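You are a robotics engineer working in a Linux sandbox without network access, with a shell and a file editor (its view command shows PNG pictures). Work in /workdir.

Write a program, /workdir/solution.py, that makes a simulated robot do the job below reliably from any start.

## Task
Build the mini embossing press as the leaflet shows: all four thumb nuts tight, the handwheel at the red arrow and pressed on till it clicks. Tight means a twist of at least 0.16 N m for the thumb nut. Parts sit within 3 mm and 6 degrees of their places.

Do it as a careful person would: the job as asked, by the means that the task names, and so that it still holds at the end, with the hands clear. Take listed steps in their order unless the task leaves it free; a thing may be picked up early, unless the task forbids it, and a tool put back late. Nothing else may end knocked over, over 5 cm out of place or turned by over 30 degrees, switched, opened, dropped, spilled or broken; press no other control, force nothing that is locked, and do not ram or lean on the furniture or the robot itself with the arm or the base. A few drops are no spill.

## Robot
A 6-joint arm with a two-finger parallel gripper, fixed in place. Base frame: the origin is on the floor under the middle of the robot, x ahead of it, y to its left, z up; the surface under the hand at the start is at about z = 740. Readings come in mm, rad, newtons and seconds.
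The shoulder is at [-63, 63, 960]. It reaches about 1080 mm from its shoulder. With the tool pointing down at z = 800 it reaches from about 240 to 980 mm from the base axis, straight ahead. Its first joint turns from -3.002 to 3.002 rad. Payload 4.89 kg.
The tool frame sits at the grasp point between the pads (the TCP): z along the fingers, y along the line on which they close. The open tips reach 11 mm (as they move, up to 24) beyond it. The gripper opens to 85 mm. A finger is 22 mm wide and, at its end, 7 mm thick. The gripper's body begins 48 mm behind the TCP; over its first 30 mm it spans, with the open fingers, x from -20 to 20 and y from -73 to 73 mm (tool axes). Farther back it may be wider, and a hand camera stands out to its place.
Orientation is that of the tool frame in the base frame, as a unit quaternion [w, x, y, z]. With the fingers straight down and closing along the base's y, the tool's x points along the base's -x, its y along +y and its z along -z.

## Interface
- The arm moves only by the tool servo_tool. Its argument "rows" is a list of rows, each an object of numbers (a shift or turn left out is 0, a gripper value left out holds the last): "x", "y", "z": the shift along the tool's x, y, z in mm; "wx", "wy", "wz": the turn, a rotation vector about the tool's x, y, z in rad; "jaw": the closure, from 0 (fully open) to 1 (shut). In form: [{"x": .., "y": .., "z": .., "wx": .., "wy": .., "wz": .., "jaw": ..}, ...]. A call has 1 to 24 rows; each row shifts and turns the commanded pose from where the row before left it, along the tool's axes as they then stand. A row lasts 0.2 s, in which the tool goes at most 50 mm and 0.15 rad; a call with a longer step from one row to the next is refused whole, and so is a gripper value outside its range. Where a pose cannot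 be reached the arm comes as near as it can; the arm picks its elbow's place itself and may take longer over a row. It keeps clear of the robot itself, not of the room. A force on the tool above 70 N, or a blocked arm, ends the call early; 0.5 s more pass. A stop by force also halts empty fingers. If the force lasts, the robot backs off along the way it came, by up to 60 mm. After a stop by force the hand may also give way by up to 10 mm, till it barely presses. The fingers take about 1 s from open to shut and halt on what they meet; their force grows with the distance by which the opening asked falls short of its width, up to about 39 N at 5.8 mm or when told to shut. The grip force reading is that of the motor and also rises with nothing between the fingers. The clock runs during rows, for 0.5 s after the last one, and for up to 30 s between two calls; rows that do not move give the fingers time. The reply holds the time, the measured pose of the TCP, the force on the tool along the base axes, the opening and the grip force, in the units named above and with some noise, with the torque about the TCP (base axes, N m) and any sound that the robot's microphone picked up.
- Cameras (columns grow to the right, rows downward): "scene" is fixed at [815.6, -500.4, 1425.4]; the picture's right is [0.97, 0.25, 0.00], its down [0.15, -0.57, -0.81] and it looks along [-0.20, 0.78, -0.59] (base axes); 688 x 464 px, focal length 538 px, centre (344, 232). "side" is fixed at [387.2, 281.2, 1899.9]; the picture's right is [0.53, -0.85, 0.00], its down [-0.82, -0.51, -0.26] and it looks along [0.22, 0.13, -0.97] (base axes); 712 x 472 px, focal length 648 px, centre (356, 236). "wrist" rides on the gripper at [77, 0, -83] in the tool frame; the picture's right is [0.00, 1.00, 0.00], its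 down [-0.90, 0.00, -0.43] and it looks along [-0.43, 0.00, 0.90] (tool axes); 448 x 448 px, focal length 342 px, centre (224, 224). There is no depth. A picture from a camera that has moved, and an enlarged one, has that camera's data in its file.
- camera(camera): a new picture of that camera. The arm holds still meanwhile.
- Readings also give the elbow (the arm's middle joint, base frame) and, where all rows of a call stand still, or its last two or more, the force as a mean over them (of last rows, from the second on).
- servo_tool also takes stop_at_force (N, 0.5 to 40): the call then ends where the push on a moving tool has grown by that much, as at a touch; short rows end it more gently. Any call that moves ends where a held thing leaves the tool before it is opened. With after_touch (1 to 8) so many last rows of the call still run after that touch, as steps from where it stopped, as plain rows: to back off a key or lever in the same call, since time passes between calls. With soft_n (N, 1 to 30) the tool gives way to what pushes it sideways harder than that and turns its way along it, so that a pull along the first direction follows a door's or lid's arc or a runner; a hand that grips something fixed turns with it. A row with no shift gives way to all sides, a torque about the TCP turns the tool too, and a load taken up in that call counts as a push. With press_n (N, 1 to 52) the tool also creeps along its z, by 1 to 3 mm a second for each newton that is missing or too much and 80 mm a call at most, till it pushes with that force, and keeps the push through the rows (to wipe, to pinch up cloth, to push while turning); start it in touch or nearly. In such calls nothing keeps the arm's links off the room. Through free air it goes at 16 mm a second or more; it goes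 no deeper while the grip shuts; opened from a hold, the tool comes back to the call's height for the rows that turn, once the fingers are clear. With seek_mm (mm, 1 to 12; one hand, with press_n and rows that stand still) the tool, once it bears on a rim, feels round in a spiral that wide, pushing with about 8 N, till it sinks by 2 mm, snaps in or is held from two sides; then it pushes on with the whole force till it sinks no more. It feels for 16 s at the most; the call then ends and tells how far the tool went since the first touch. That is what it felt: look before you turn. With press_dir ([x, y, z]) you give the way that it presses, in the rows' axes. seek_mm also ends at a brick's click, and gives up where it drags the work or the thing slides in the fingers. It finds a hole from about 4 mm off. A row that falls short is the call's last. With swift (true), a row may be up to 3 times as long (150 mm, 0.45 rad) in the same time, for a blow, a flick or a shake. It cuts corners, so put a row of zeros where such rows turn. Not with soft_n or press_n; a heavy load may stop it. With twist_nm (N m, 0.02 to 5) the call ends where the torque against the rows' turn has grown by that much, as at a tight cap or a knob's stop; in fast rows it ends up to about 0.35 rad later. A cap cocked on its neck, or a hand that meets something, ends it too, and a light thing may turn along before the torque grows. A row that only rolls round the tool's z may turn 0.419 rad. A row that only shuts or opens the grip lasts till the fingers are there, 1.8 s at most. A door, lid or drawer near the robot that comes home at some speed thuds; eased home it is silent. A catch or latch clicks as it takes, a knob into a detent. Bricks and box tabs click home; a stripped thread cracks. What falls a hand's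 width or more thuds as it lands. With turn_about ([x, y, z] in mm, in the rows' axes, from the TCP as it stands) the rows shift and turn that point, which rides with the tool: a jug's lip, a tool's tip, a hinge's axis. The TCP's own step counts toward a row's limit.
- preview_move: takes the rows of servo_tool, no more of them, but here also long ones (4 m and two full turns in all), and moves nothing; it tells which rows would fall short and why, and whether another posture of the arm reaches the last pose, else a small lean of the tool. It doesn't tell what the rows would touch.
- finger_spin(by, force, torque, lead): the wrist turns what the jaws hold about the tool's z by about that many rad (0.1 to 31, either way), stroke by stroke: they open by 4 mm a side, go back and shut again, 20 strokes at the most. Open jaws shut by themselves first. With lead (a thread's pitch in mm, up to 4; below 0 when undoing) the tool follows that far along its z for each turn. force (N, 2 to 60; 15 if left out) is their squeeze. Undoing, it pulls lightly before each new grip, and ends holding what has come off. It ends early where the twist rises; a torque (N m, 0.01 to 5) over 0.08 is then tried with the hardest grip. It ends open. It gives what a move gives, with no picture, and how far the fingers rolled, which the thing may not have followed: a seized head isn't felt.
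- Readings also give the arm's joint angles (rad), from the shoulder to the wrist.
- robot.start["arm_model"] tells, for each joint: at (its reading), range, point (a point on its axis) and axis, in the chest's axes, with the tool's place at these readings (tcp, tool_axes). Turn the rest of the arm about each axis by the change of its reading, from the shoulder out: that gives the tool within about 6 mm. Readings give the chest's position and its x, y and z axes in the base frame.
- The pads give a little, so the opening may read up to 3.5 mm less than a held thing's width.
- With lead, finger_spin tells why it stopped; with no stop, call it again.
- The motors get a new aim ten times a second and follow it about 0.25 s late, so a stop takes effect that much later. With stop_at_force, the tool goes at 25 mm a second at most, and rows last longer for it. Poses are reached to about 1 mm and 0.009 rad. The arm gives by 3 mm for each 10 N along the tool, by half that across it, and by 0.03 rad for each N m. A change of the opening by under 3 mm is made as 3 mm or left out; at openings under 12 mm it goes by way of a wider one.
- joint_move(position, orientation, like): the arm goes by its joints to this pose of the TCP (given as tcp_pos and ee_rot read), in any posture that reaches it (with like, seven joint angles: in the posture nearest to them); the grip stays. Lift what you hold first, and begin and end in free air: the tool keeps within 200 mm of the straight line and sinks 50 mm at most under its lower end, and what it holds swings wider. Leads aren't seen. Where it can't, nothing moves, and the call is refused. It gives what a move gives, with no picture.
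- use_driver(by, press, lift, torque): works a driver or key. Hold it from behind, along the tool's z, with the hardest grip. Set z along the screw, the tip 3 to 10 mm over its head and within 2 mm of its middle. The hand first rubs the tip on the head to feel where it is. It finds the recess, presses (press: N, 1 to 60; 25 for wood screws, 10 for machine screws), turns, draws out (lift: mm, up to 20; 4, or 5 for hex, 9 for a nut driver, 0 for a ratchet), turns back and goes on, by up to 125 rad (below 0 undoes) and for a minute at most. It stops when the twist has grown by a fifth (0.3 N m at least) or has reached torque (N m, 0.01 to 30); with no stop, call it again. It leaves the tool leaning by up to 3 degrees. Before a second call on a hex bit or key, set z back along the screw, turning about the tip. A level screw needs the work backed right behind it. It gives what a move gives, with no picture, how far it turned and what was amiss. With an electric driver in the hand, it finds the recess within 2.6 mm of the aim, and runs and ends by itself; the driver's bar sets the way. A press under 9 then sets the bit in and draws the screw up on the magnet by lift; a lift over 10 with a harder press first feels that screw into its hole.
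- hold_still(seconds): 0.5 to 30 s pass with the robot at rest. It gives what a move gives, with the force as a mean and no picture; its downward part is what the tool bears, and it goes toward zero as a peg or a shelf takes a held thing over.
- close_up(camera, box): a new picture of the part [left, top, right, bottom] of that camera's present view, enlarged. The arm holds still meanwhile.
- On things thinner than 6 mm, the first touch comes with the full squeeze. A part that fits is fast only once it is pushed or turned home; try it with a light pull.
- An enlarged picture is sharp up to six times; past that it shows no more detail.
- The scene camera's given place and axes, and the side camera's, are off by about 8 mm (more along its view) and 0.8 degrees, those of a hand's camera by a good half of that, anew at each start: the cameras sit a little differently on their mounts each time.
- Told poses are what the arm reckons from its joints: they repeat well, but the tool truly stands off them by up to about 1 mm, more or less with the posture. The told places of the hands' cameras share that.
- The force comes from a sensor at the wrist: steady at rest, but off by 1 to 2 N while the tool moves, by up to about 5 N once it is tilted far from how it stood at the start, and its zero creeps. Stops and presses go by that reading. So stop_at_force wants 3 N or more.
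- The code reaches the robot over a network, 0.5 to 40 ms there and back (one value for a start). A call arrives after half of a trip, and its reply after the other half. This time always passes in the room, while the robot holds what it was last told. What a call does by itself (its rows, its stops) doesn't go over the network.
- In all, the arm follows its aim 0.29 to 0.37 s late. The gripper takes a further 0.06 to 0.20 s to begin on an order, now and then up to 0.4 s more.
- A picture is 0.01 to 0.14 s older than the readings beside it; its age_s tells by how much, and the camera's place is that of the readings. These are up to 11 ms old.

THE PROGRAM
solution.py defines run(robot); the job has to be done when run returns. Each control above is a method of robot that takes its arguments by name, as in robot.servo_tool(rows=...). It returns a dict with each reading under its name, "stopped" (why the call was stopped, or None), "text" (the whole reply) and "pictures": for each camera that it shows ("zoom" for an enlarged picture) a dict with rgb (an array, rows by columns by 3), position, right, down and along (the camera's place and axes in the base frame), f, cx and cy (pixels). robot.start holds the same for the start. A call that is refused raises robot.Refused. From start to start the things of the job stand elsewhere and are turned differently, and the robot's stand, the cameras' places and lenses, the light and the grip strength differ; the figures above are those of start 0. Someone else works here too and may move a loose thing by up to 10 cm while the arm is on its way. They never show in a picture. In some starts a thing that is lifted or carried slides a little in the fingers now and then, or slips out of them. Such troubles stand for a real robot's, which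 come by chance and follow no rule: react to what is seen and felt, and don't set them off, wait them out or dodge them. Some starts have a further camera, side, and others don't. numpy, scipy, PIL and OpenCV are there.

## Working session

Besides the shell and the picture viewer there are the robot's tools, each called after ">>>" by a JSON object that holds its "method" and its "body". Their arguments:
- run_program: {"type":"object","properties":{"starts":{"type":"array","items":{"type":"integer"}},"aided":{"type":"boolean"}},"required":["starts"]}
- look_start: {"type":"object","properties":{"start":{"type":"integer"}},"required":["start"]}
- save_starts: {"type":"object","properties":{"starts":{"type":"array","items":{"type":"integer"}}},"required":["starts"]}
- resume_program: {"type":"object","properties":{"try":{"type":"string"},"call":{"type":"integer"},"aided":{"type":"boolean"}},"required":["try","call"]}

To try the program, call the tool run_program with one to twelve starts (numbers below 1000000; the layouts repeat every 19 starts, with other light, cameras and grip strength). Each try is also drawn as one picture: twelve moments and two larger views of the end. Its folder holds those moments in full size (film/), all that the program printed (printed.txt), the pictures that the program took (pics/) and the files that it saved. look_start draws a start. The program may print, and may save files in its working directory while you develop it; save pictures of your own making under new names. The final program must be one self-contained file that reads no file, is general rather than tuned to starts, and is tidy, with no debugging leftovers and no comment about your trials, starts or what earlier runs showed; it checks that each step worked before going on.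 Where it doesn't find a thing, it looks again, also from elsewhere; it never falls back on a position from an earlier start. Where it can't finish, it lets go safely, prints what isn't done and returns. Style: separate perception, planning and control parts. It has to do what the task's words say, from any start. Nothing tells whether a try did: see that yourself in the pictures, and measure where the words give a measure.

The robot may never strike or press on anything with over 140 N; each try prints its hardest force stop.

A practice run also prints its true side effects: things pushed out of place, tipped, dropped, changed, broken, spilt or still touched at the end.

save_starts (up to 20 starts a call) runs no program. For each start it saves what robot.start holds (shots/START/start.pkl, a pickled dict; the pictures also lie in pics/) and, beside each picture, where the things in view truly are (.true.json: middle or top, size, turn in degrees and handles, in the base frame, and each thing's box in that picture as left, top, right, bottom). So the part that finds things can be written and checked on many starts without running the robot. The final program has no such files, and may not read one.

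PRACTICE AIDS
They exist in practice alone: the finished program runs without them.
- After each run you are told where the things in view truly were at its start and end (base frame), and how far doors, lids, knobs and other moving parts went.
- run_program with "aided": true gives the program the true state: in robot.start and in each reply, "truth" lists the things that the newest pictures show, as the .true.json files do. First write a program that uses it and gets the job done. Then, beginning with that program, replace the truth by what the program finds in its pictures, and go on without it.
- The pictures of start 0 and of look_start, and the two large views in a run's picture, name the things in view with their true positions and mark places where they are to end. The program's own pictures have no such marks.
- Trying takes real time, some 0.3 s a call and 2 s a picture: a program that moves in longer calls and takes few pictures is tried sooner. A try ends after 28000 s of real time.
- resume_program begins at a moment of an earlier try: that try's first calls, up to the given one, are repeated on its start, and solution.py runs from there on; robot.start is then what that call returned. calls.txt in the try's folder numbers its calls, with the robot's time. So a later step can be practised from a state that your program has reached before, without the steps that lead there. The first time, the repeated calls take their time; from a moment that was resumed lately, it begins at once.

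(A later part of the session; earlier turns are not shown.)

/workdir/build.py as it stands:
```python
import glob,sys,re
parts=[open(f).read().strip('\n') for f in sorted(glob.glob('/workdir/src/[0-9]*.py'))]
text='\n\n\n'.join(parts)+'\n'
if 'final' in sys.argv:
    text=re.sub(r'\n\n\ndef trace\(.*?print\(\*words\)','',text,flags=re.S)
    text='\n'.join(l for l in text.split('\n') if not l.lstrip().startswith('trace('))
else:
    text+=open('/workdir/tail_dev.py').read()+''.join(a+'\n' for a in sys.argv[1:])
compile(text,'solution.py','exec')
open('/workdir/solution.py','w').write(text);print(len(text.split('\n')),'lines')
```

```bash
cd /workdir && cat src/60_job.py
```

```text
class Builder:
    """The skills of the job: going places, looking, picking, fitting and letting go."""

    def __init__(self, robot):
        self.arm, self.world = Arm(robot), World()
        self.eyes = Eyes(robot, self.arm)
        self.planner = Planner(Kinematics(robot.start), self.world, self.eyes.mount)
        self.load, self.grasp, self.released = None, None, None
        self.searches = 0

    def go(self, goal, stride=45.0):
        way = self.arm.aim, goal, self.arm.width, self.load
        legs = self.planner.route(*way) or self.planner.detour(*way)
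        if not legs:
            raise Setback("there is no free route")
        for leg in legs:
            if not self.arm.follow(self.planner.leg(*leg, stride), 2 * (leg is legs[-1])):
                raise Setback("the arm was stopped on its way")
        self.arm.trust_reading()

    def open_hand(self):
        if self.load is None and self.arm.width < FULL_OPENING - 3:
            self.arm.grip(FULL_OPENING)

    def views_from(self, tools, look=None):
        """The views from those of the poses that the arm gets to."""
        views = []
        self.open_hand()
        for tool in tools:
            try:
                self.go(tool)
            except Setback as setback:
                trace("  viewpoint skipped:", setback)
                if self.load and not self.holds():
                    raise
            else:
                views.append(look() if look else self.eyes.look(self.load))
        return views

    def views_of(self, centre, distance, count, apart=26):
        opening = self.arm.width if self.load else FULL_OPENING
        for farther in (0, 110, -50):
            tools = self.planner.viewpoints(centre, distance + farther, self.arm.aim, count, opening, self.load, apart)
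            if tools:
                return self.views_from(tools)
        return []

    # Getting to know the table

    def survey(self, shift=0.0):
        views = self.views_from(self.planner.survey(shift))
        if len(views) < 3:
            raise Setback("too few views of the table")
        return views

    def calibrate(self):
        """Measures the hand camera's mounting, the base's pose and the table's height."""
        press, sightings = self.world.press, []
        for tool in self.planner.calibration():
            for view in self.views_from([tool], lambda: self.eyes.look_closely(apply(press.pose, 50 * Z), 135)):
                spread = 1.0 if len(sightings) < 5 else 0.4
                fit = locate(press, [view], [], spread * np.array([8, 8, 8, 1, 1, 2]))
                fit = refine(press.shape, fit.pose, [view], np.diag([9.0, 9, 9, 3, 3, 3]), reaches=(1.0, 0.7, 0.7))
                trace("  sighting", np.round(step_between(press.pose, fit.pose), 1), round(fit.support, 2), level=2)
                if fit.support > 0.6:
                    sightings.append((view, inv(view.pose) @ fit.pose, fit.covariance))
                    press.pose = calibrate(sightings, self.eyes.calibration)
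        if len(sightings) < 6:
            raise Setback("the base was not seen well enough")
        press.pose = turned_to_mark(press, [view for view, _, _ in sightings])
        trace("calibrated", len(sightings), np.round(step_between(frame(), self.eyes.calibration.error), 2), np.round(press.pose[:3, 3], 1), round(heading_of(press.pose[:, 0]), 1))

    def explore(self, shift):
        """Maps the table, calibrates the camera on the base, and finds the parts."""
        world = self.world
        world.site = Site(self.eyes.overview(), [], TABLE_HEIGHT)
        world.site.admit(self.arm.pose[:3, 3])
        views = self.survey(shift)
        self.eyes.calibration.cast = colour_cast([{"rgb": view.rgb} for view in views])
        world.site = Site(views, [], TABLE_HEIGHT)
        if not world.find_press(views, *world.site.extent):
            raise Setback("the base is not in sight")
        self.calibrate()
        world.site = Site(views, world.things, world.press.pose[2, 3])
        world.update(views, *world.site.extent)
        if world.missing():
            views += self.survey(shift + 8)
            world.update(views, *world.site.extent)
        world.site = Site(views, world.things, world.site.level)
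        trace("found", len(world.loose), "missing", [kind.name for kind in world.missing()])

    def inspect(self, centre, reach=130, distance=235, count=2, doubted=()):
        """Looks at a place from several sides and updates what is known there."""
        views = self.views_of(centre, distance, count)
        if views:
            self.world.update(views, centre, reach, doubted)
        return views

    def inspect_press(self, count=2):
        views = self.inspect(self.world.press.centre, 220, 330, count)
        if self.world.press_lost:
            raise Setback("the press is not where it was", self.world.press.centre)
        return views

    def falling_line(self, kind):
        """The poses through which the part that was last in the fingers would have sunk, if it is of this kind."""
        if self.released is None or self.released.kind is not kind:
            return []
        height = apply(self.released.pose, kind.shape.hull)[:, 2].min() - self.world.site.level
        sunk = (Thing(kind, shifted(self.released.pose, -drop * Z)) for drop in np.arange(0, max(height, 1), 12))
        return list(filter(self.world.rests, sunk))[:4]

    def seek(self, place):
        """Looks for missing parts: around the place, all over the table, and then on the press and on other parts."""
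        world = self.world
        self.searches += 1
        if place is not None:
            self.inspect(place, 260, 380, 3)
        if world.missing() or world.press_lost:
            views = self.survey(5.0 * (self.searches % 3 - 1))
            world.update(views, *world.site.extent, doubted=world.loose)
            world.site = Site(views, world.things, world.site.level)
        for centre in (world.press.centre, place):
            views = self.views_of(centre, 300 + 40 * (self.searches % 3), 3, apart=35) if world.missing() and centre is not None else []
            for kind in world.missing():
                world.add_astray(kind, views, centre, 170, self.falling_line(kind))
        trace("sought; missing", [kind.name for kind in world.missing()])

    # Picking

    def recheck(self, thing):
        """Makes sure from close by that the thing is still where it was."""
        view = self.eyes.look()
        fit = locate(thing, [view], self.world.things, doubt_of(thing, 1.5, 5))
        moved = step_between(thing.pose, fit.pose)
        trace("  recheck", np.round(moved, 1), round(fit.support, 2))
        if fit.support < 0.4 or norm(moved[:3]) > 4:
            self.world.loose = self.planner.others(thing, self.world.press)
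            raise Setback(f"the {thing.kind.name} is not where it was", thing.centre)
        thing.pose = fit.pose if thing.kind.axis is None or thing.kind.axis is Z else spun_towards(fit.pose, X, thing.pose)

    def pick(self, pick):
        arm, thing, way = self.arm, pick.thing, way_out(pick.tool)
        arm.grip(pick.opening)
        self.go(shifted(pick.tool, 55 * way))
        try:
            self.recheck(thing)
            if not arm.line(pick.tool, 4.5, stop_at_force=5):
                raise Setback(f"the fingers met something on the way to the {thing.kind.name}")
            self.recheck(thing)
            arm.grip(0)
            trace("  width", arm.width, "of", pick.grasp.width)
            if not -4 < arm.width - pick.grasp.width < 1.5:
                arm.grip(pick.opening)
                raise Setback(f"the {thing.kind.name} is not between the pads")
        except Setback:
            self.world.blocked.append(pick.tool)
            arm.line(shifted(arm.aim, 55 * way))
            raise
        self.grasp, self.load = pick.grasp, Thing(thing.kind, pick.grasp.hold, thing.shape)
        self.world.loose = self.planner.others(thing, self.world.press)
        if thing.kind is not BASE:
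            self.lift(way)
            self.measure_load(self.eyes.look())

    def lift(self, way):
        """Raises the part just gripped till it hangs free, off the posts too; lets go of it if it is caught."""
        arm, load = self.arm, self.load
        free = arm.line(shifted(arm.aim, 8 * way), 2.5, settle=0, stop_at_force=14) and arm.line(shifted(arm.aim, 32 * way), 10)
        for _ in range(6):
            if free and self.planner.room_for(apply(arm.aim @ load.pose, load.shape.skin), [self.world.press]) < 5:
                free = arm.line(shifted(arm.aim, 20 * Z), 4, stop_at_force=14)
        if not free:
            self.let_go(way, 4)
            raise Setback(f"the {load.kind.name} is caught", self.released.centre)

    def holds(self):
        return self.load is not None and self.arm.width > self.grasp.width - 5

    def measure_load(self, view):
        """Finds how the part lies in the fingers now; it may slide and swing between the pads."""
        load, kind = self.load, self.load.kind
        if not self.holds():
            raise Setback(f"the {kind.name} is no longer in the fingers")
        doubts = (1.5, 0.5, 1.5, 1, 3, 1), (5, 0.7, 5, 1.5, 10, 1.5), (8, 1, 8, 4, 25, 4)
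        fit = relocate(Thing(kind, view.tool @ load.pose, load.shape), [view], self.world.things, doubts, view.tool[:3, :3])
        hold = inv(view.tool) @ fit.pose
        hold = hold if kind.axis is None else spun_towards(hold, kind.axis, load.pose)
        trace("  hold", np.round(step_between(load.pose, hold), 2), round(fit.support, 2))
        if fit.support > 0.55:
            load.pose = hold

    # Putting down

    def unload(self):
        """Notes that the part is no longer in the fingers, and where it left them."""
        if self.load:
            self.load, self.released = None, Thing(self.load.kind, self.arm.pose @ self.load.pose)

    def let_go(self, way, gap):
        self.unload()
        self.arm.grip(min(self.grasp.width + 2 * gap, FULL_OPENING))
        self.arm.line(shifted(self.arm.aim, 16 * way), 4, settle=0)
        self.arm.line(shifted(self.arm.aim, 40 * way), 14)

    def put_down(self, pose):
        """Sets the held part on the table at that pose."""
        arm, load = self.arm, self.load
        self.go(shifted(pose, 30 * Z) @ inv(load.pose), 30)
        self.measure_load(self.eyes.look())
        tool = pose @ inv(load.pose)
        arm.line(shifted(tool, 10 * Z), 5)
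        arm.line(shifted(tool, -10 * Z), 1.3, stop_at_force=3.5)
        self.world.loose.append(Thing(load.kind, arm.pose @ load.pose))
        self.let_go(way_out(tool), 5)

    def set_aside(self):
        """Puts the held part on open ground, as nearly upright as its place in the fingers allows."""
        planner, things = self.planner, self.world.things
        self.measure_load(self.eyes.look())
        held, grasp = Thing(self.load.kind, self.arm.pose @ self.load.pose), Grasp(self.load.pose, self.grasp.width)
        spots = planner.spots(held.shape, held.centre, things)[:25]
        for _, up in planner.ups_of(held)[1]:
            pose = planner.putting_down(held, grasp, up, spots, things, 0)
            if pose is not None:
                return self.put_down(pose)
        raise Setback(f"there is no place to put the {held.kind.name} down")

    def put_down_here(self):
        """Lowers the held part till it bears on something, and lets go."""
        arm = self.arm
        arm.line(shifted(arm.aim, (self.world.site.level - arm.aim[2, 3]) * Z), 2.5, stop_at_force=4)
        self.let_go(way_out(arm.aim), 5)

    def move_press(self, plan):
        """Lifts the base just clear of all around it and sets it down in its new place."""
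        arm, world, press = self.arm, self.world, self.world.press
        self.pick(plan.pick)
        start, end = arm.aim, plan.goal @ inv(self.load.pose)
        for lift in (7, 18, 50, 85, 120):
            legs = [shifted(start, lift * Z), shifted(end, lift * Z)]
            if self.planner.clearance(self.planner.leg(*legs, 10), arm.width, world.loose, self.load, 0) > 5:
                break
        try:
            arm.line(legs[0], 3)
            poses = [legs[0]] + self.planner.leg(*legs, 10)
            arm.follow([nudged(a, step_between(a, b) * t) for a, b in zip(poses, poses[1:]) for t in (0.5, 1)])
            arm.line(shifted(end, 5 * Z), 5)
            arm.line(shifted(end, -8 * Z), 1.3, stop_at_force=15)
        finally:
            moved = step_between(press.pose, arm.pose @ self.load.pose)
            press.pose = nudged(press.pose, moved * [1, 1, 0, 0, 0, 1])
            self.let_go(way_out(end), 6)

    # Pushing

    def push(self, stroke):
        arm = self.arm
        self.open_hand()
        self.go(shifted(stroke.start, 40 * Z))
        arm.grip(0)
        if arm.line(stroke.start, 4.5, stop_at_force=5):
            arm.line(shifted(stroke.start, stroke.run), 2.5, stop_at_force=stroke.force)
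            arm.line(shifted(arm.aim, -8 * unit(stroke.run)), 4, settle=0)
        arm.line(shifted(arm.aim, 50 * Z), 8, stop_at_force=14)

    # Fitting

    def align(self, goal, doubts):
        """From one picture of both the held part and the press: the tool pose that has the part at its goal."""
        view, press, load = self.eyes.look(), self.world.press, self.load
        self.measure_load(view)
        things = self.world.loose + [Thing(load.kind, view.tool @ load.pose)]
        fit = relocate(press, [view], things, [doubt_of(press, shift, 2 * shift) for shift in doubts])
        trace("  base", round(fit.length), np.round(step_between(press.pose, fit.pose), 2), round(fit.support, 2))
        if fit.length > 100:
            if fit.support < 0.42:
                raise Setback("the press is not where it was")
            press.pose = frame(about(Z, heading_of(fit.pose[:, 0])), fit.pose[:3, 3])
        if self.planner.room_to_fit(load.kind, Grasp(load.pose, self.grasp.width), goal, [], press, 0.3) <= 0:
            raise Setback(f"the {load.kind.name} has shifted too far in the fingers")
        return press.pose @ goal @ inv(load.pose)

    def slide(self, tool, way, seat):
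        """Goes along the way, slowly where the part may catch, till a push or the seat stops it."""
        distances = [(self.arm.aim[:3, 3] - tool[:3, 3]) @ way]
        while distances[-1] > seat.let_go - seat.beyond + 0.6:
            distances.append(distances[-1] - (3.0 if seat.let_go + 7 < distances[-1] < seat.meets - 17 else 1.25))
        if distances[1:]:
            self.arm.follow([shifted(tool, distance * way) for distance in distances[1:]], stop_at_force=6)

    def approach(self, goal, way):
        """Brings the held part in line with its goal, short of touching; returns the tool's pose at the goal."""
        arm, (first, last) = self.arm, self.load.kind.seat.looks
        self.go(shifted(self.world.press.pose @ goal @ inv(self.load.pose), first * way), 32)
        tool = self.align(goal, (0.6, 3, 8))
        arm.line(shifted(tool, first * way), 7, settle=0)
        for _ in range(3):
            if not arm.line(shifted(tool, last * way), 4.5, stop_at_force=8):
                arm.line(shifted(arm.aim, 25 * way), 5)
                raise Setback("something is in the way on the press")
            arm.trust_reading()
            before, tool = tool, self.align(goal, (0.3, 3))
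            if norm(step_between(before, tool)) < 1.5:
                break
        return tool

    def insert(self, tool, way, unloaded):
        """Slides the held part home, feeling for the way in wherever it catches."""
        arm, seat = self.arm, self.load.kind.seat
        for seek in (2, 2, 3, 4, None):
            self.slide(tool, way, seat)
            if (arm.pose[:3, 3] - tool[:3, 3]) @ way > seat.let_go + 2.5:
                before = self.load.pose
                self.measure_load(self.eyes.look())
                tool = shifted(tool, tool[:3, :3] @ (before - self.load.pose)[:3, 3] @ way * way)
            distance = (arm.pose[:3, 3] - tool[:3, 3]) @ way
            trace("  slide short", round(distance - seat.let_go, 1), "force", np.round(arm.force, 1), "off", np.round(step_between(tool, arm.pose), 1))
            if distance < seat.let_go + 2.5:
                return
            if seek:
                arm.press(-way, np.clip(unloaded + 6, 2, 12), seek)
                tool = shifted(arm.aim, (tool[:3, 3] - arm.aim[:3, 3]) @ way * way)
        arm.line(shifted(arm.aim, (seat.looks[0] - distance) * way), 3)
        raise Setback(f"the {self.load.kind.name} does not go on")

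    def click_home(self, way, unloaded):
        """Presses the wheel on till it clicks, with less force than would push the press away."""
        arm = self.arm
        for force in (8, 12, 15):
            if not arm.clicked:
                arm.press(-way, unloaded + force)
                trace("  press", force, np.round(arm.pose[:3, 3], 1), np.round(arm.force, 1), arm.clicked)
        if not arm.clicked and arm.line(shifted(arm.aim, WHEEL.seat.looks[1] * way), 2, stop_at_force=12):
            raise Setback("the handwheel does not click")

    def tighten(self, seated):
        """Runs the nut down, from the top of its post to the seated place, till it is tight."""
        arm, rolled = self.arm, 0.0
        self.unload()
        arm.grip(self.grasp.width + 10)
        for _ in range(5):
            tips = max(NUT.seat.let_go - 1.8 - rolled * THREAD_PITCH / (2 * np.pi), -2)
            centred = frame(pointing_down(heading_of(-arm.aim[:, 0])), seated + (tips + tip_reach(self.grasp.width)) * Z)
            arm.trust_reading()
            arm.follow([shifted(centred, 1.5 * Z)] * 2 + [centred])
            arm.spin(by=15, force=15, torque=NUT_TORQUE, lead=THREAD_PITCH)
            rolled += arm.reading["fingers rolled"]
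            trace("  spin", round(rolled, 1), round(arm.pose[2, 3] - centred[2, 3], 1), np.round(arm.reading["wrist_torque"], 2))
            if "twist" in str(arm.reading["stopped"]):
                return
        self.let_go(Z, 7)
        raise Setback("the thumb nut does not get tight", seated)

    def sits(self, kind, goal, views):
        """Whether the views show a part sitting at its goal; if so it is noted as fitted."""
        world, way = self.world, kind.seat.way
        if not views:
            return False
        built = Thing(BASE, world.press.pose, world.press.shape.carrying(kind.shape, goal))
        built.pose = locate(built, views, world.loose, doubt_of(built, 1.5, 2)).pose
        part = Thing(kind, built.pose @ goal)
        doubts = [(spread,) * 5 + (8 if kind is NUT else spread,) for spread in (1.5, 4)]
        fit = relocate(part, views, world.loose + [Thing(BASE, built.pose, world.press.shape)], doubts)
        pose = inv(built.pose) @ fit.pose
        miss = step_between(goal, pose if kind.axis is None else spun_towards(pose, kind.axis, goal))
        trace("  sits", np.round(miss, 1), round(fit.support, 2), "base", np.round(step_between(world.press.pose, built.pose)[[0, 1, 2, 5]], 1))
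        if fit.support < 0.45 or norm(miss[:3]) > 2.8 or abs(miss[:3] @ way) > 1.8 or norm(miss[3:]) > 4:
            return False
        world.press.pose = built.pose
        world.fit_on(kind, nudged(pose, -0.7 * miss))
        return True

    def has_dropped_home(self, thing):
        """Whether a part that needs no more than its weight lies in its place already; if so it is noted as fitted."""
        world, kind = self.world, thing.kind
        goals = [frame(turn, place) for place in self.planner.free_places(kind) for turn in kind.seat.turns or kind.alike]
        for goal in goals if kind not in (NUT, WHEEL) else ():
            pose = inv(world.press.pose) @ thing.pose
            miss = step_between(goal, pose if kind.axis is None else spun_towards(pose, kind.axis, goal))
            if norm(miss[:3]) < 6 and norm(miss[3:]) < 8:
                world.loose.remove(thing)
                if self.sits(kind, goal, self.views_of(thing.centre, 240, 3)):
                    return True
                world.loose.append(thing)
                break
        return False

    def fit(self, goal):
        """Takes the held part to its goal on the press, makes it fast, lets go and checks how it sits."""
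        arm, press, kind = self.arm, self.world.press, self.load.kind
        way = press.pose[:3, :3] @ kind.seat.way
        tool = self.approach(goal, way)
        place, unloaded, arm.clicked = apply(press.pose, goal[:3, 3]), arm.force @ way, False
        self.insert(tool, way, unloaded)
        if kind is NUT:
            self.tighten(place)
        elif kind is WHEEL:
            self.click_home(way, unloaded)
        self.let_go(way, 7 if kind is NUT else 3.5)
        if not (self.sits(kind, goal, [self.eyes.look()]) or self.sits(kind, goal, self.views_of(place, 240, 3))):
            raise Setback(f"the {kind.name} does not sit as it should", place)

    def withdraw(self):
        """Raises the hand well clear of everything."""
        top = self.planner.raised(self.arm.aim, self.world.site.level + 260)
        if top is not None:
            self.go(top, 30)


# ======================================================================================
# The job
# ======================================================================================

def as_setback(error):
    """A reckoning that fails on odd pictures is a setback like any other: new pictures may mend it."""
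    trace(__import__("traceback").format_exc()[-900:], level=9 if isinstance(error, Setback) else 1)
    return error if isinstance(error, Setback) else Setback(f"a reckoning failed ({error!r})")


def get_ready(builder):
    for shift in (0.0, 8.0, -5.0):
        try:
            return builder.explore(shift)
        except Exception as error:
            print(f"Looking again: {as_setback(error)}.")
    raise Setback("the table could not be made out")


def shift_press(builder):
    """Turns and shifts the base to where the hand can do all the work on it; tells whether it now stands so."""
    world, planner = builder.world, builder.planner
    builder.inspect_press()
    if planner.suits_well(world.press.pose):
        return True
    plan = planner.press_move()
    if plan is None:
        raise Setback("there is no better place for the base")
    trace("moving the base by", np.round(step_between(world.press.pose, plan.goal)))
    builder.move_press(plan)
    builder.inspect_press()
    return planner.suits(world.press.pose)


def look_again(builder, thing, thorough=False):
    """The thing as it is seen from close by."""
    def matches():
        return sorted((other for other in world.loose if other.kind is thing.kind and norm(other.centre - centre) < 40),
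                      key=lambda other: norm(other.centre - centre))

    world, centre = builder.world, thing.centre
    views = builder.inspect(centre, count=2 + thorough, doubted=[thing])
    if views and (thorough or not matches()):
        hints = matches()[:1]
        world.loose = [other for other in world.loose if other not in hints]
        world.add_astray(thing.kind, views, centre, thing.shape.radius + 25, hints + [thing])
    if not matches():
        raise Setback(f"the {thing.kind.name} is not where it was", centre)
    return matches()[0]


def advance(builder, kind, setbacks):
    """Makes one move towards fitting the parts of this kind; tells whether another kind is due now."""
    world, planner = builder.world, builder.planner
    if world.due() is not kind:
        return True
    if world.press_lost:
        builder.inspect_press()
    candidates = sorted((thing for thing in world.loose if thing.kind is kind), key=lambda thing: norm(thing.centre - world.press.centre))
    if not candidates:
        raise Setback(f"no {kind.name} is in sight")
    thing = look_again(builder, candidates[setbacks // 3 % len(candidates)], setbacks % 3 == 2)
    if builder.has_dropped_home(thing):
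        return world.due() is not kind
    plan = planner.plan(thing)
    if plan and plan.pick.thing is not thing:
        plan = planner.indirect(planner.picks(look_again(builder, plan.pick.thing)), thing.centre)
    if plan is None:
        strokes = planner.shoves(thing) if setbacks else []
        if strokes:
            trace("shove", kind.name, np.round(thing.centre), np.round(strokes[setbacks // 2 % len(strokes)].run))
            builder.push(strokes[setbacks // 2 % len(strokes)])
        raise Setback(f"the {kind.name} cannot be taken as it lies", thing.centre)
    trace(plan.pick.thing.kind.name, np.round(thing.centre), np.round(thing.pose[2, :3], 2), "tilt", round(tilt_of(plan.pick.tool)), "w", plan.pick.grasp.width, round(plan.pick.opening), "cost", round(plan.cost, 1), "fit" if plan.fitted else "put", np.round(plan.goal[:3, 3]))
    builder.pick(plan.pick)
    if plan.fitted:
        builder.fit(plan.goal)
    else:
        builder.put_down(plan.goal)
    return world.due() is not kind


def review(builder):
    """A falling part may cock a feed table or knock a roller out; such a part counts as loose again."""
    for part, pose in builder.world.unseated(builder.inspect_press(3)):
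        print(f"The {part.kind.name} has left its seat.")
        builder.world.loosen(part, pose)
    return True


def recover(builder, setback):
    """Frees the hand, finds whatever has gone astray, and checks that the press has taken no harm."""
    world, carried = builder.world, builder.load is not None
    if builder.holds():
        builder.inspect(world.press.centre, 240, 380, 3)
        builder.set_aside()
    else:
        builder.unload()
        builder.seek(np.r_[builder.arm.pose[:2, 3], world.site.level] if carried else setback.place)
    if carried and any(part.kind in COVERS for part in world.fitted) and world.lacking(PLATE):
        review(builder)


def persist(builder, step, tries):
    """Repeats a step, recovering from its setbacks, till it reports success, keeps failing or has used its tries."""
    setbacks, pending = [], None
    for _ in range(tries):
        try:
            if pending:
                recover(builder, pending)
            pending = None
            if step(len(setbacks)):
                return True
            setbacks.clear()
        except Exception as error:
            pending = as_setback(error)
            print(f"Setback: {pending}.")
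            setbacks.append(str(pending))
            if setbacks.count(str(pending)) > 5:
                break
    return False


def fit_all(builder, kind):
    """Puts the base where the hand can work on it, if it is not there, and fits the parts of this kind."""
    world, planner = builder.world, builder.planner
    suits = planner.suits if world.fitted else planner.suits_well
    if not suits(world.press.pose) and planner.press_picks():
        persist(builder, lambda _: shift_press(builder), 4)
    if not persist(builder, lambda setbacks: advance(builder, kind, setbacks), 30):
        raise Setback(f"the {kind.name} could not be fitted")
    trace("==", kind.name, "done at", builder.arm.reading["clock"])


def build(builder):
    get_ready(builder)
    for _ in range(2 * len(ORDER)):
        if builder.world.due():
            fit_all(builder, builder.world.due())
    persist(builder, lambda _: review(builder), 3)


def leave(builder):
    """Ends with empty fingers and the hand clear of everything."""
    for action in (builder.set_aside, builder.put_down_here, builder.withdraw):
        try:
            if builder.holds() or action == builder.withdraw:
                action()
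        except Exception as error:
            print(f"On leaving: {as_setback(error)}.")


def run(robot):
    builder = Builder(robot)
    try:
        build(builder)
    except Exception as error:
        print(f"Stopped: {as_setback(error)}.")
    if builder.world.site:
        leave(builder)
    undone = [f"{builder.world.lacking(kind)} x {kind.name}" for kind in ORDER if builder.world.lacking(kind)]
    print("Not fitted: " + ", ".join(undone) + "." if undone else "The press is built.")
```

```bash
cd /workdir && cat src/42_plan.py
```

```text
@dataclass
class Grasp:
    """A part's pose in the tool frame, with its width there."""
    hold: np.ndarray
    width: float
    cost: float = 0.0


@dataclass
class Pick:
    thing: Thing
    grasp: Grasp
    opening: float
    cost: float

    @property
    def tool(self):
        return self.thing.pose @ inv(self.grasp.hold)


@dataclass
class Plan:
    """A pick and where the part then goes: a pose in the base's axes if it is fitted, else one on the table."""
    pick: Pick
    goal: np.ndarray
    fitted: bool
    cost: float = 0.0


@dataclass
class Stroke:
    """A push with shut fingers from a tool pose along a run, up to a force."""
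    start: np.ndarray
    run: np.ndarray
    force: float


def grasps_of(grips):
    result = []
    for grip in grips:
        down = X if grip.across[2] > 0.9 else unit(grip.across[2] * grip.across - Z)
        for lean, side in itertools.product(grip.leans, (1, -1)):
            z = about(grip.across, lean) @ down
            x = np.cross(grip.across, z)
            place = grip.anchor + z * (grip.depth - tip_reach(grip.width)) + x * grip.slide
            result.append(Grasp(inv(frame(np.column_stack([side * x, side * grip.across, z]), place)), grip.width, grip.cost))
    return result


def tilt_of(tool):
    return np.degrees(np.arccos(np.clip(-tool[2, 2], -1, 1)))


def way_out(tool):
    """The direction in which open fingers leave a part: as nearly up as their faces allow."""
    return unit(Z - tool[2, 1] * tool[:3, 1])


def resting(shape, turn, place, ground):
    """The pose of a shape that stands on the ground with its middle over the place."""
    return frame(turn, np.r_[place[:2] - (turn @ shape.middle)[:2], ground - (shape.hull @ turn[2]).min()])


class Planner:
    """Chooses grasps, places, viewpoints and routes that the arm can reach and that keep clear of everything."""

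    AMPLE = 20.0

    def __init__(self, kinematics, world, mount):
        self.kinematics, self.world, self.mount = kinematics, world, mount

    def room_for(self, points, things):
        """The least distance, up to an ample one, between the points and the site or the things."""
        least = min(self.AMPLE, self.world.site.clearance(points).min())
        for thing in things if least > 0 else []:
            near = points[points[:, 2] < apply(thing.pose, thing.shape.hull)[:, 2].max() + least]
            near = near[np.square(near - thing.centre).sum(1) < (thing.shape.radius + least) ** 2]
            if len(near):
                least = min(least, thing.shape.solid.distance(apply(inv(thing.pose), near)).min())
        return least

    def clearance(self, tools, opening, things, load=None, slack=1.0, margin=2.5):
        """How clear the hand, the arm and a load stay at these poses; negative if one is out of reach."""
        if not all(self.kinematics.reaches(tool, slack) for tool in tools):
            return -1.0
        skin, least = hand_shape(round(opening)).skin, self.AMPLE
        groups = [(skin[skin[:, 2] > -30], 0), (skin[skin[:, 2] <= -30], margin)]
        for points, spare in groups + ([(apply(load.pose, load.shape.skin), 0)] if load else []):
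            if least > 0:
                least = min(least, self.room_for(np.concatenate([apply(tool, points) for tool in tools]), things) - spare)
        if least > 0:
            least = min(least, self.room_for(np.concatenate([self.kinematics.undersides(tool) for tool in tools]), things))
        return least

    def others(self, *excluded):
        return [thing for thing in self.world.things if thing not in excluded]

    # Routes

    def leg(self, start, end, stride):
        """Poses on an even sweep round the robot from one pose to the other, turning as the joints would."""
        kinematics = self.kinematics
        first, last = (np.r_[kinematics.joints(pose), kinematics.polar(pose)] for pose in (start, end))
        for count in itertools.count(int(norm(end[:3, 3] - start[:3, 3]) / stride) + 1):
            poses = [frame(kinematics.orientation(q), kinematics.origin + radius * towards(heading) + height * Z)
                     for *q, radius, heading, height in np.linspace(first, last, count + 1)]
            steps = np.array([step_between(a, b) for a, b in zip(poses, poses[1:])])
            if norm(steps[:, :3], axis=1).max() <= stride and norm(steps[:, 3:], axis=1).max() < 8:
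                return poses[1:]

    def raised(self, tool, height):
        """The pose lifted to that height, and drawn in or out as far as the arm's reach demands."""
        tool = shifted(tool, max(0.0, height - tool[2, 3]) * Z)
        outward = towards(self.kinematics.polar(tool)[1])
        candidates = (shifted(tool, distance * outward) for distance in sorted(range(-240, 200, 12), key=abs))
        return next((pose for pose in candidates if self.kinematics.reaches(pose, 0.5)), None)

    def stairs(self, start, poses, is_free):
        """Waypoints beneath the poses that keep a load as low as it can stay, and rise only where they must."""
        waypoints = []
        for height in np.arange(start[2, 3], poses[0][2, 3] - 20, 20):
            low = list(itertools.takewhile(is_free, (shifted(pose, (height - pose[2, 3]) * Z) for pose in poses)))
            if len(low) > 3:
                waypoints, poses = waypoints + [low[0], low[-1]], poses[len(low) - 1:]
        return waypoints + [poses[0], poses[-1]]

    def route(self, start, end, opening, load=None):
        """One straight leg, or legs up, across and down that go no higher than need be; None if there are none."""
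        def room(*poses):
            return self.clearance(poses, opening, self.world.things, load, 0)

        def beside_press(pose):
            middle = apply(inv(self.world.press.pose) @ pose, load.centre)
            return room(pose) > 17 and (abs(middle[:2]) > BASE.shape.hull.max(0)[:2] + 20).any()

        at_start, at_end = room(start), room(end)
        heights = max(start[2, 3], end[2, 3]) + np.array([0, 25, 50, 80, 120, 170, 230, 300])
        for needed in (14, 5) if at_end > 0 else ():
            if end[2, 3] < start[2, 3] + 40 or not load:
                if room(start, *self.leg(start, end, 16)) >= needed:
                    return [(start, end)]
            for top, over in ((self.raised(start, height), self.raised(end, height)) for height in heights):
                across = [] if top is None or over is None else [top] + self.leg(top, over, 16)
                if (across and room(*across) >= needed
                        and (at_start <= 0 or room(*self.leg(start, top, 16)) >= min(needed, at_start / 2))
                        and room(*self.leg(over, end, 16)) >= min(needed, at_end / 2)):
                    middle = self.stairs(start, across, beside_press) if load else [top, over]
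                    return [leg for leg in itertools.pairwise([start, *middle, end]) if norm(step_between(*leg)) > 0.05]
        return None

    def detour(self, start, end, opening, load=None):
        """A route that first steps aside, from under whatever bars the way up; None if there is none."""
        def room(*poses):
            return self.clearance(poses, opening, self.world.things, load, 0)

        ways = [unit(towards(heading) + rise * Z) for heading in range(0, 360, 30) for rise in (0, 1)]
        ways = [way for way in ways if room(*(shifted(start, run * way) for run in (6, 14, 24))) > min(room(start) - 1, 5)]
        ways.sort(key=lambda way: -room(*(shifted(start, 24 * way + rise * Z) for rise in range(0, 120, 15))))
        for aside in (shifted(start, 24 * way) for way in ways[:2]):
            legs = self.route(aside, end, opening, load)
            if legs:
                return [(start, aside)] + legs
        return None

    # Viewpoints

    def viewing(self, target, distance, turn):
        """The tool pose that has the target in the part of the picture that the fingers leave free."""
        sight = turn @ self.mount[:3, :3] @ about(X, 8) @ Z
        return frame(turn, target - distance * sight - turn @ self.mount[:3, 3])

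    def viewpoints(self, target, distance, start, count, opening, load, apart=26):
        """Tool poses near the start that look at the target from different sides."""
        outward, here = heading_of(target - self.kinematics.origin), self.kinematics.joints(start)
        rated = []
        for heading, pitch, roll in itertools.product(range(0, 360, 45), (15, 0, -15, -30), (0, -15, 15, -30, 30)):
            tool = self.viewing(target, distance, pointing_down(outward + heading, pitch) @ about(X, roll))
            if self.kinematics.reaches(tool):
                sight = unit(target - apply(tool, self.mount[:3, 3]))
                slant = np.degrees(np.arccos(-sight[2]))
                rated.append((abs(slant - 24) / 10 + tilt_of(tool) / 25 + abs(self.kinematics.joints(tool) - here)[5], tool, sight))
        chosen = []
        for _, tool, sight in sorted(rated, key=lambda entry: entry[0]):
            if len(chosen) < count and all(sight @ other < np.cos(np.radians(apart)) for _, other in chosen):
                if self.clearance([tool], opening, self.world.things, load) > 15:
                    chosen.append((tool, sight))
        return [tool for tool, _ in chosen]

    def survey(self, shift=0.0):
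        """Tool poses high over the table that between them see all of it that is within reach."""
        site, poses = self.world.site, []
        for radius, target, azimuths in ((490, 565, range(-20, 100, 16)), (660, 850, range(76, -30, -16))):
            for azimuth in np.add(azimuths, shift):
                eye = self.kinematics.origin * [1, 1, 0] + (site.level + 430) * Z + radius * towards(azimuth)
                aim = eye + (target - radius) * towards(azimuth) - 430 * Z
                pitch = np.degrees(np.arcsin(-self.mount[0, 2]) - np.arctan2(target - radius, 430)) - 8
                tool = self.viewing(aim, norm(aim - eye), pointing_down(azimuth, pitch))
                in_room = site.grid.read(site.indoors, np.array([tool[:3, 3], eye, aim])) > [150, 90, 0]
                if in_room.all() and self.clearance([tool], FULL_OPENING, []) > 10:
                    poses.append(tool)
        return poses

    def calibration(self):
        """Tool poses that see the base from two heights, turned and tilted all ways."""
        target, poses = apply(self.world.press.pose, 40 * Z), []
        outward = heading_of(target - self.kinematics.origin)
        for heading, pitch, distance in ((-150, 0, 360), (-100, 25, 270), (-60, -20, 360), (-20, 0, 250), (0, -25, 330), (20, 20, 380),
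                                         (60, -15, 260), (100, 25, 370), (150, 0, 260), (150, 25, 330), (90, 0, 300), (0, 5, 300)):
            options = [self.viewing(target, distance, pointing_down(outward + heading, pitch + change)) for change in (0, 12, -12, 24)]
            poses += [tool for tool in options if self.clearance([tool], FULL_OPENING, self.world.things) > 15][:1]
        return poses

    # Picking and placing

    def pick(self, thing, grasp, things):
        """The pick with the opening that keeps the fingers clearest, or None."""
        tool = thing.pose @ inv(grasp.hold)
        if tilt_of(tool) > 62 or abs(tool[2, 1]) > 0.7:
            return None
        own, shut = thing.shape.solid, hand_shape(round(grasp.width + 3)).skin
        if own.distance(apply(inv(grasp.hold), shut)).min() < 0.3 or self.clearance([tool], grasp.width, things) < 1.5:
            return None
        tools = [shifted(tool, back * way_out(tool)) for back in (0, 14, 30, 55)]
        openings = {min(grasp.width + 2 * gap, FULL_OPENING) for gap in ((9, 6, 4) if thing.kind is not BASE else (6,))}
        room, opening = max((self.clearance(tools, opening, things + [thing]), opening) for opening in openings)
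        mishaps = sum(np.exp(-norm(step_between(tool, failed)) / 10) for failed in self.world.blocked)
        cost = grasp.cost + (tilt_of(tool) / 25) ** 2 + 6 / max(room, 1) + 8 * mishaps
        return Pick(thing, grasp, opening, cost) if room > 1.5 else None

    def picks(self, thing, things=None):
        things = self.others(thing) if things is None else things
        if thing.kind in (LONG, IDLE):
            thing.pose = spun_towards(thing.pose, X, about(Z, heading_of(thing.pose[:, 0])))
        picks = (self.pick(thing, grasp, things) for grasp in grasps_of(thing.kind.grips))
        return sorted(filter(None, picks), key=lambda pick: pick.cost)

    def free_places(self, kind):
        taken = [thing.pose[:3, 3] for thing in self.world.fitted if thing.kind is kind]
        return [place for place in kind.seat.places if all(norm(place - other) > 20 for other in taken)]

    def room_to_fit(self, kind, grasp, goal, things, press, slack=2.0):
        """How clear the hand stays while it fits a part held so; negative where it cannot."""
        seat, way = kind.seat, press.pose[:3, :3] @ kind.seat.way
        tool = shifted(press.pose @ goal @ inv(grasp.hold), seat.let_go * way)
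        if tilt_of(tool) > seat.steepest + 5 * (2 - slack) or not self.kinematics.reaches(tool, slack):
            return -1.0
        tools = [shifted(tool, back * way) for back in (0, 12, *seat.looks)]
        room = self.clearance(tools, min(grasp.width + 7, FULL_OPENING), things + [press], slack=slack / 2, margin=0)
        if kind is WHEEL and room > 0:
            wheels = np.concatenate([apply(pose @ grasp.hold, kind.shape.skin) for pose in tools])
            room = min(room, self.room_for(wheels, things) - 1)
        return room

    def fitting(self, kind, grasp, things, press=None):
        """The cost and the goal, in the base's axes, of the best way to fit a part held so; or None."""
        options, press = [], press or self.world.press
        for place, turn in itertools.product(self.free_places(kind), kind.seat.turns or kind.alike):
            goal = frame(turn, place)
            room = self.room_to_fit(kind, grasp, goal, things, press)
            if room > 0.8:
                tool = press.pose @ goal @ inv(grasp.hold)
                camera_low = tool[2, 0] < -0.5
                options.append(((tilt_of(tool) / 15) ** 2 + 3 / room + 0.1 * self.kinematics.joints(tool)[5] ** 2 + 2 * camera_low, goal))
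        return min(options, key=lambda option: option[0], default=None)

    def direct(self, picks, things):
        """The best plan that takes a part straight to its place, or None."""
        best = None
        for pick in picks:
            if best and pick.cost > best.cost:
                break
            option = self.fitting(pick.thing.kind, pick.grasp, things)
            if option and (best is None or pick.cost + option[0] < best.cost):
                best = Plan(pick, option[1], True, pick.cost + option[0])
        return best

    def open_ground(self, things, bare=False):
        """For each cell, how far it is to the nearest thing, edge of a mat or uneven ground."""
        site = self.world.site
        free = site.even & (cv2.morphologyEx(site.heights, cv2.MORPH_GRADIENT, np.ones((3, 3), np.uint8)) == 0)
        for thing in things:
            free &= ~site.grid.filled(apply(thing.pose, thing.shape.hull))
        return depth_in(free & (site.heights == site.level) if bare else free)

    def spots(self, shape, near, things):
        """Free spots for a part that are easy to reach, nearest first."""
        site = self.world.site
        places, room = site.grid.places[::14, ::14].reshape(-1, 2), self.open_ground(things)[::14, ::14].ravel()
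        radius = norm(places - self.kinematics.origin[:2], axis=1)
        cost = norm(places - near[:2], axis=1) + 4 * np.maximum(shape.radius + 45 - room, 0) + 2 * np.maximum(radius - 780, 0)
        fine = (room > shape.radius + 6) & (radius > 420) & (radius < 860)
        return places[fine][np.argsort(cost[fine])]

    def putting_down(self, thing, grasp, up, spots, things, then_fit):
        """A pose on one of the spots in which a part held so can be left with that side up; or None."""
        rest, outward = upright(up), heading_of(thing.centre - self.kinematics.origin)
        if tilt_of(frame(rest) @ inv(grasp.hold)) > 60 or abs((rest @ grasp.hold[1, :3])[2]) > 0.45:
            return None
        facing = heading_of(rest @ grasp.hold[1, :3]) - 90
        for spot, heading in itertools.product(spots, (0, 45, -45, 90, -90, 135, -135, 180)):
            pose = resting(thing.shape, about(Z, outward + heading - facing) @ rest, spot, self.world.site.ground(spot))
            tool = pose @ inv(grasp.hold)
            if self.clearance([tool], grasp.width, [], slack=2) < 1.5:
                continue
            tools = [shifted(tool, back * way_out(tool)) for back in (0, 25, 60)]
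            if self.clearance(tools, min(grasp.width + 10, FULL_OPENING), things) > 1.5:
                if not then_fit or self.direct(self.picks(Thing(thing.kind, pose), things), [t for t in things if t is not self.world.press]):
                    return pose
                then_fit -= 1
                if not then_fit:
                    break
        return None

    def ups_of(self, thing):
        """How far the part is from upright, and the ways it may rest, each with that same measure, best first."""
        def askew(up):
            return np.degrees(np.arccos(np.clip(max((turn @ up)[2] for turn in thing.kind.alike), -1, 1)))

        ups = np.unique(np.round([turn @ up for up in thing.kind.ups for turn in thing.kind.alike], 6) + 0.0, axis=0)
        return askew(thing.pose[2, :3]), sorted(((askew(up), unit(up)) for up in ups), key=lambda pair: pair[0])

    def indirect(self, picks, aside=None):
        """A plan that leaves a part easier to take than it is now, or else aside from a point; or None."""
        if not picks:
            return None
        thing = picks[0].thing
        things, (now, ups) = self.others(thing), self.ups_of(thing)
        spots = self.spots(thing.shape, thing.centre, things)
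        if aside is not None:
            spots = spots[norm(spots - aside[:2], axis=1) > 150]
        for askew, up in ups:
            if askew < 1 or askew < now - 40 or aside is not None:
                leans = [pick.cost + (tilt_of(frame(upright(up)) @ inv(pick.grasp.hold)) / 25) ** 2 for pick in picks]
                for index in np.argsort(leans)[:8]:
                    pose = self.putting_down(thing, picks[index].grasp, up, spots[:10], things, 3 * (askew < 1 and aside is None))
                    if pose is not None:
                        return Plan(picks[index], pose, False, leans[index] + 10)
        return None

    def clearing(self, thing, picks):
        """A plan that takes a neighbour of the part, or of the press, out of the hand's way; or None."""
        def carries(other):
            beneath = thing.centre - np.outer(np.arange(0, 60, 3), Z)
            return other.shape.solid.distance(apply(inv(other.pose), beneath)).min() < 3

        press = self.world.press
        neighbours = [other for other in self.others(thing, press) if not carries(other)]
        for point in (thing.centre, press.centre):
            for other in sorted(neighbours, key=lambda other: norm(other.centre - point))[:3]:
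                rest = self.others(thing, other, press)
                freed = self.picks(thing, rest + [press])
                plan = (freed and not picks or self.direct(freed, rest)) and self.indirect(self.picks(other), point)
                if plan:
                    return plan
        crowd = [other for other in neighbours if norm(other.centre - thing.centre) < thing.shape.radius + other.shape.radius + 30]
        return next(filter(None, (self.indirect(self.picks(other), thing.centre) for other in crowd if not picks)), None)

    def plan(self, thing):
        """The next move for this part: to its place, to a better rest, a neighbour's, or else onto open ground."""
        picks = self.picks(thing)
        return (self.direct(picks, self.others(thing, self.world.press)) or self.indirect(picks)
                or self.clearing(thing, picks) or self.indirect(picks, thing.centre))

    # Pushing with shut fingers

    def stroke(self, tip, run, pushed, things, force):
        """The most upright stroke that takes the finger tips from that point along the run; or None."""
        for pitch, heading in itertools.product((0, 20, -20, 40, 55), range(0, 360, 45)):
            turn = pointing_down(heading_of(pushed.pose[:, 0]) + heading, pitch)
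            start = frame(turn, tip - tip_reach(0) * turn[:, 2] + 11 * abs(turn[2, 0]) * Z)
            if (self.clearance([shifted(start, height * Z) for height in (0, 20, 40)], 0, things + [pushed]) > 1.5
                    and self.clearance([shifted(start, share * run) for share in (0.3, 0.6, 1)], 0, things) > 1):
                return Stroke(start, run, force)
        return None

    def shoves(self, thing):
        """Strokes that push a part along its ground, first of all those after which it can be taken."""
        things, points, rated = self.others(thing), apply(thing.pose, thing.shape.skin), []
        lowest, ways = points[:, 2].min(), map(towards, heading_of(thing.pose[:, 0]) + np.arange(0, 360, 30))
        for way, distance in itertools.product(ways, (14, 30, 70)):
            if min(self.room_for(points + share * distance * way + 4 * Z, things) for share in (0.3, 0.6, 1)) > 0:
                back = ((thing.centre - points) @ way).max()
                strokes = (self.stroke(np.r_[(thing.centre - (back + gap) * way)[:2], height], (gap - 9 + distance) * way, thing, things, 7)
                           for height in (lowest + 4, thing.centre[2]) for gap in (15, 40))
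                stroke, moved = next(filter(None, strokes), None), Thing(thing.kind, shifted(thing.pose, distance * way))
                if stroke and self.world.site.grid.read(self.world.site.area, moved.centre + 40 * way):
                    cost = min([pick.cost for pick in self.picks(moved, things)] + [50])
                    rated.append((cost + self.kinematics.polar(moved.pose)[0] / 100, stroke))
        return [stroke for _, stroke in sorted(rated, key=lambda pair: pair[0])]

    # The base's own place

    def suits(self, pose):
        """Whether the hand can work on all four posts and press the wheel on with the base at this pose."""
        press = Thing(BASE, pose, self.world.press.shape)
        over_posts = [frame(pointing_down(heading_of(post - self.kinematics.origin) + turn), post)
                      for post in apply(pose, POSTS + 140 * Z) for turn in (-135, -45, 45, 135)]
        wheel = apply(pose, [(x, y, 0) for x in (90, 115, 140, 165) for y in (-22, 22)])
        site = self.world.site
        return ((site.ground(wheel) == site.level).all() and self.clearance(over_posts, 40, [], slack=3) > 10 and
                any(self.fitting(WHEEL, grasp, [], press) for grasp in grasps_of(WHEEL.grips[3:4])))

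    def suits_well(self, pose):
        return all(self.suits(nudged(pose, np.array([0, 0, 0, 0, 0, angle]))) for angle in (0, -5, 5))

    def press_picks(self):
        """The ways to lift the press: by a socket while that is free, by the handle once the nuts are on."""
        grips = BASE.grips if self.world.lacking(NUT) else [HANDLE_GRIP]
        return list(filter(None, (self.pick(self.world.press, grasp, self.world.loose) for grasp in grasps_of(grips))))

    def press_move(self):
        """A plan that sets the base down where it suits, moving it as little as can be; or None."""
        press, site, loose, picks = self.world.press, self.world.site, self.world.loose, self.press_picks()
        room, rated = self.open_ground(loose, bare=True), []
        rim = np.array([(85 * x, 75 * y, 0) for x in np.linspace(-1, 1, 9) for y in np.linspace(-1, 1, 9)])
        shifts = np.array([(x, y, 0) for x in range(-180, 181, 12) for y in range(-180, 181, 12)], float)
        for angle in range(-180, 180, 10):
            turned = nudged(press.pose, np.array([0, 0, 0, 0, 0, angle]))
            least = site.grid.read(room, apply(turned, rim) + shifts[:, None]).min(1)
            costs = norm(shifts, axis=1) + abs(angle) / 2 + 4 * np.maximum(30 - least, 0)
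            rated += [(costs[k], shifted(turned, shifts[k])) for k in np.flatnonzero(least > 8)]
        for cost, pose in sorted(rated, key=lambda pair: pair[0])[:4000]:
            if self.suits_well(pose):
                for pick in sorted(picks, key=lambda pick: pick.cost):
                    if self.pick(Thing(BASE, pose, press.shape), pick.grasp, loose):
                        return Plan(pick, pose, False, cost)
        return None
```

```bash
cd /workdir && cat tail_dev.py && python build.py "RESUME=('030_start120',264)"
```

```text
# ---- development only ----
TRACE = 1
RESUME = None
_run, _advance, _get_ready = run, advance, get_ready
_KINDS = {k.name: k for k in ORDER + (BASE,)}
_SNAPS = {}
class _Recorder:
    def __init__(self, robot):
        self.robot, self.start, self.log = robot, robot.start, []
        self.Refused = robot.Refused
    def __getattr__(self, name):
        def call(**kw):
            reply = getattr(self.robot, name)(**kw)
            keep = dict(reply)
            keep["pictures"] = {k: dict(p, rgb=cv2.imencode(".png", np.ascontiguousarray(p["rgb"]))[1]) for k, p in reply.get("pictures", {}).items()}
            self.log.append((name, kw, keep))
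            return reply
        return call
def trace(*words, level=1):
    if TRACE >= level:
        print(f"[{len(_REC.log)}]" if "_REC" in globals() else "", *words, flush=True)
def _snap(b):
    w = b.world
    site = {k: v for k, v in w.site.__dict__.items() if k != "grid"}
    return dict(site=site, press=w.press.pose, loose=[(t.kind.name, t.pose) for t in w.loose], fitted=[(t.kind.name, t.pose) for t in w.fitted],
                cal=(b.eyes.calibration.error, b.eyes.calibration.cast), aim=b.arm.aim, reading={k: v for k, v in b.arm.reading.items() if k != "pictures"})
def _restore(b, s):
    w = b.world
    w.site = Site.__new__(Site); w.site.__dict__.update(s["site"]); w.site.grid = Grid((-500, -900), (1500, 1300))
    w.press, w.loose, w.fitted = Thing(BASE, s["press"]), [Thing(_KINDS[n], p) for n, p in s["loose"]], []
    for n, p in s["fitted"]: w.fit_on(_KINDS[n], p)
    b.eyes.calibration.error, b.eyes.calibration.cast = s["cal"]
    b.arm.aim, b.arm.reading = s["aim"], s["reading"]
def advance(builder, *a):
    if "_REC" in globals():
        _SNAPS[len(_REC.log)] = _snap(builder)
        trace("SNAP")
    return _advance(builder, *a)
def get_ready(builder):
    if RESUME:
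        return _restore(builder, _OLD["snaps"][RESUME[1]])
    _get_ready(builder)
    if "_REC" in globals():
        _SNAPS[len(_REC.log)] = _snap(builder)
def run(robot):
    import pickle, time, traceback
    global _REC, _OLD
    np.set_printoptions(suppress=True, linewidth=170)
    _REC = _Recorder(robot); t0 = time.time(); c0 = time.process_time()
    if RESUME:
        _OLD = pickle.load(open(f"/workdir/runs/{RESUME[0]}/log.pkl", "rb"))
        _REC.start, _REC.log = _OLD["start"], _OLD["log"][:RESUME[1]]
    import io, contextlib
    with open("trace.txt", "w") as out, contextlib.redirect_stdout(out):
        try:
            _run(_REC)
        except Exception:
            print(traceback.format_exc()[-1200:])
        finally:
            pickle.dump(dict(start=dict(_REC.start), log=_REC.log, snaps=_SNAPS), open("log.pkl", "wb"))
    print("".join(l for l in open("trace.txt") if not l.startswith("["))[-900:], end="")
    print("real s", round(time.time() - t0), "cpu", round(time.process_time() - c0), "calls", len(_REC.log), "pictures", sum(n in ("camera", "close_up") for n, _, _ in _REC.log))
DROPS = None   # (seed, chance, names or None, (first, last) seconds after gripping)
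_go, _pick, _done = Builder.go, Builder.lift, {}
def _lift(self, way):
    _done["t"] = self.arm.reading["clock"]
    return _pick(self, way)
Builder.lift = _lift
def _go_dropping(self, goal, stride=45.0):
    if DROPS and self.load and self.load.kind is not BASE and stride == 32:
        name = self.load.kind.name
        key = (name, len(self.world.fitted))
        rng = _done.setdefault("rng", np.random.default_rng(DROPS[0] + int(abs(self.eyes.first["position"][0]) * 10)))
        if key not in _done and (DROPS[2] is None or any(n in name for n in DROPS[2])):
            _done[key] = 1
            legs = self.planner.route(self.arm.aim, goal, self.arm.width, self.load)
            if legs and rng.random() < DROPS[1]:
                when, t, poses = rng.uniform(*DROPS[3]), self.arm.reading["clock"] - _done["t"], []
                t0 = t
                for leg in legs:
                    for p in self.planner.leg(*leg, stride):
                        t += 0.2
                        if t < when: poses.append(p)
                    t += 0.5
                if poses: self.arm.follow(poses, 0)
                self.arm.grip(min(self.grasp.width + 8, 85))
                trace("DROP", name, np.round(self.arm.pose[:3, 3]), "to press", round(norm((self.arm.pose[:3, 3] - self.world.press.centre)[:2])), "t", round(when, 1), "in", round(t0, 1), round(t, 1))
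                self.grasp = Grasp(self.grasp.hold, 999)
                raise Setback("dropped for the test")
    return _go(self, goal, stride)
Builder.go = _go_dropping
LAB = None   # (names, repeats): only pick, carry and drop these
_build = build
def build(builder):
    if not LAB:
        return _build(builder)
    world, planner = builder.world, builder.planner
    get_ready(builder)
    if not planner.suits_well(world.press.pose):
        persist(builder, lambda _: shift_press(builder), 4)
    for name in LAB[0]:
        kind = next(k for k in ORDER if name in k.name)
        for n in range(LAB[1]):
            def step(setbacks):
                for key in [k for k in _done if not isinstance(k, str)]: del _done[key]
                try:
                    return advance(builder, kind, setbacks)
                except Setback as s:
                    if "for the test" not in str(s): raise
                    recover(builder, s)
                    return True
            ok = persist(builder, step, 12)
            print("LAB", name, n, ok)
            if not ok:
                if builder.holds(): builder.set_aside()
                break
LOSE = None  # seed: the believed pose of the press is upset after each stage
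_fit_all = fit_all
def fit_all(builder, kind):
    _fit_all(builder, kind)
    if LOSE and kind is not WHEEL:
        rng = _done.setdefault("rng2", np.random.default_rng(LOSE + int(abs(builder.eyes.first["position"][0]) * 10)))
        if rng.random() > 0.3: return
        builder.withdraw()
        step = np.r_[rng.uniform(5, 100) * towards(rng.uniform(0, 360)), 0, 0, rng.uniform(-25, 25)]
        trace("LOSE", np.round(builder.world.press.pose[:3, 3]), round(heading_of(builder.world.press.pose[:, 0])), "by", np.round(step))
        builder.world.press.pose = nudged(builder.world.press.pose, step)
        persist(builder, lambda _: builder.inspect_press(), 4)
        trace("FOUND", np.round(builder.world.press.pose[:3, 3]), round(heading_of(builder.world.press.pose[:, 0])))
2620 lines
```

>>> {"method": "resume_program", "body": {"try": "030_start120", "call": 264}}

```text
start 120: the program ran to its end; ended at 2026 s after 537 calls; force stops 0; side effects: none; picture: runs/031_start120/film.png
truly, at the start (base frame, mm): press base middle [714.0, 414.0, 801.0], turned -52.0 degrees; foot bearing middle [475.0, 399.0, 765.0], turned -94.0 degrees; foot bearing middle [568.0, 503.0, 765.0], turned 21.0 degrees; double bearing middle [416.0, 483.0, 765.0], turned 21.0 degrees; double bearing middle [522.0, 629.0, 762.0], turned -40.0 degrees; bearing cap middle [381.0, 313.0, 749.0], turned -63.0 degrees; bearing cap middle [497.0, 697.0, 749.0], turned 150.0 degrees; long drive roller middle [716.0, 39.0, 763.0], turned 41.0 degrees; short idle roller middle [749.0, 88.0, 763.0], turned 41.0 degrees; feed table middle [849.0, 253.0, 779.0], turned -49.0 degrees; feed table middle [1051.0, 193.0, 771.0], turned -157.0 degrees; handle plate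 middle [779.0, 166.0, 776.0], turned -49.0 degrees; thumb nut middle [288.0, 469.0, 755.0], turned -23.0 degrees; thumb nut middle [338.0, 536.0, 755.0], turned -135.0 degrees; thumb nut middle [383.0, 581.0, 755.0], turned -135.0 degrees; thumb nut middle [429.0, 626.0, 755.0], turned -135.0 degrees
truly, at the end (base frame, mm): press base middle [716.0, 413.0, 801.0], turned -122.0 degrees; foot bearing middle [752.0, 470.0, 773.0], turned 58.0 degrees; foot bearing middle [682.0, 357.0, 773.0], turned 58.0 degrees; double bearing middle [752.0, 470.0, 807.0], turned 58.0 degrees; double bearing middle [682.0, 357.0, 807.0], turned -122.0 degrees; bearing cap middle [751.0, 470.0, 833.0], turned -122.0 degrees; bearing cap middle [682.0, 357.0, 833.0], turned 58.0 degrees; long drive roller middle [710.0, 401.0, 789.0], turned 148.0 degrees; short idle roller middle [717.0, 413.0, 823.0], turned -32.0 degrees; feed table middle [678.0, 437.0, 787.0], turned -122.0 degrees; feed table middle [754.0, 390.0, 787.0], turned -122.0 degrees; handle plate middle [717.0, 413.0, 860.0], turned -122.0 degrees; thumb nut middle [704.0, 343.0, 856.0], turned 24.0 degrees; thumb nut middle [728.0, 483.0, 856.0], turned -24.0 degrees; thumb nut middle [774.0, 455.0, 856.0], turned -99.0 degrees; thumb nut middle [658.0, 371.0, 856.0], turned -53.0 degrees
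Setback: the part slipped out of the fingers.
The press is built.
real s 1193 cpu 103 calls 801 pictures 255
```

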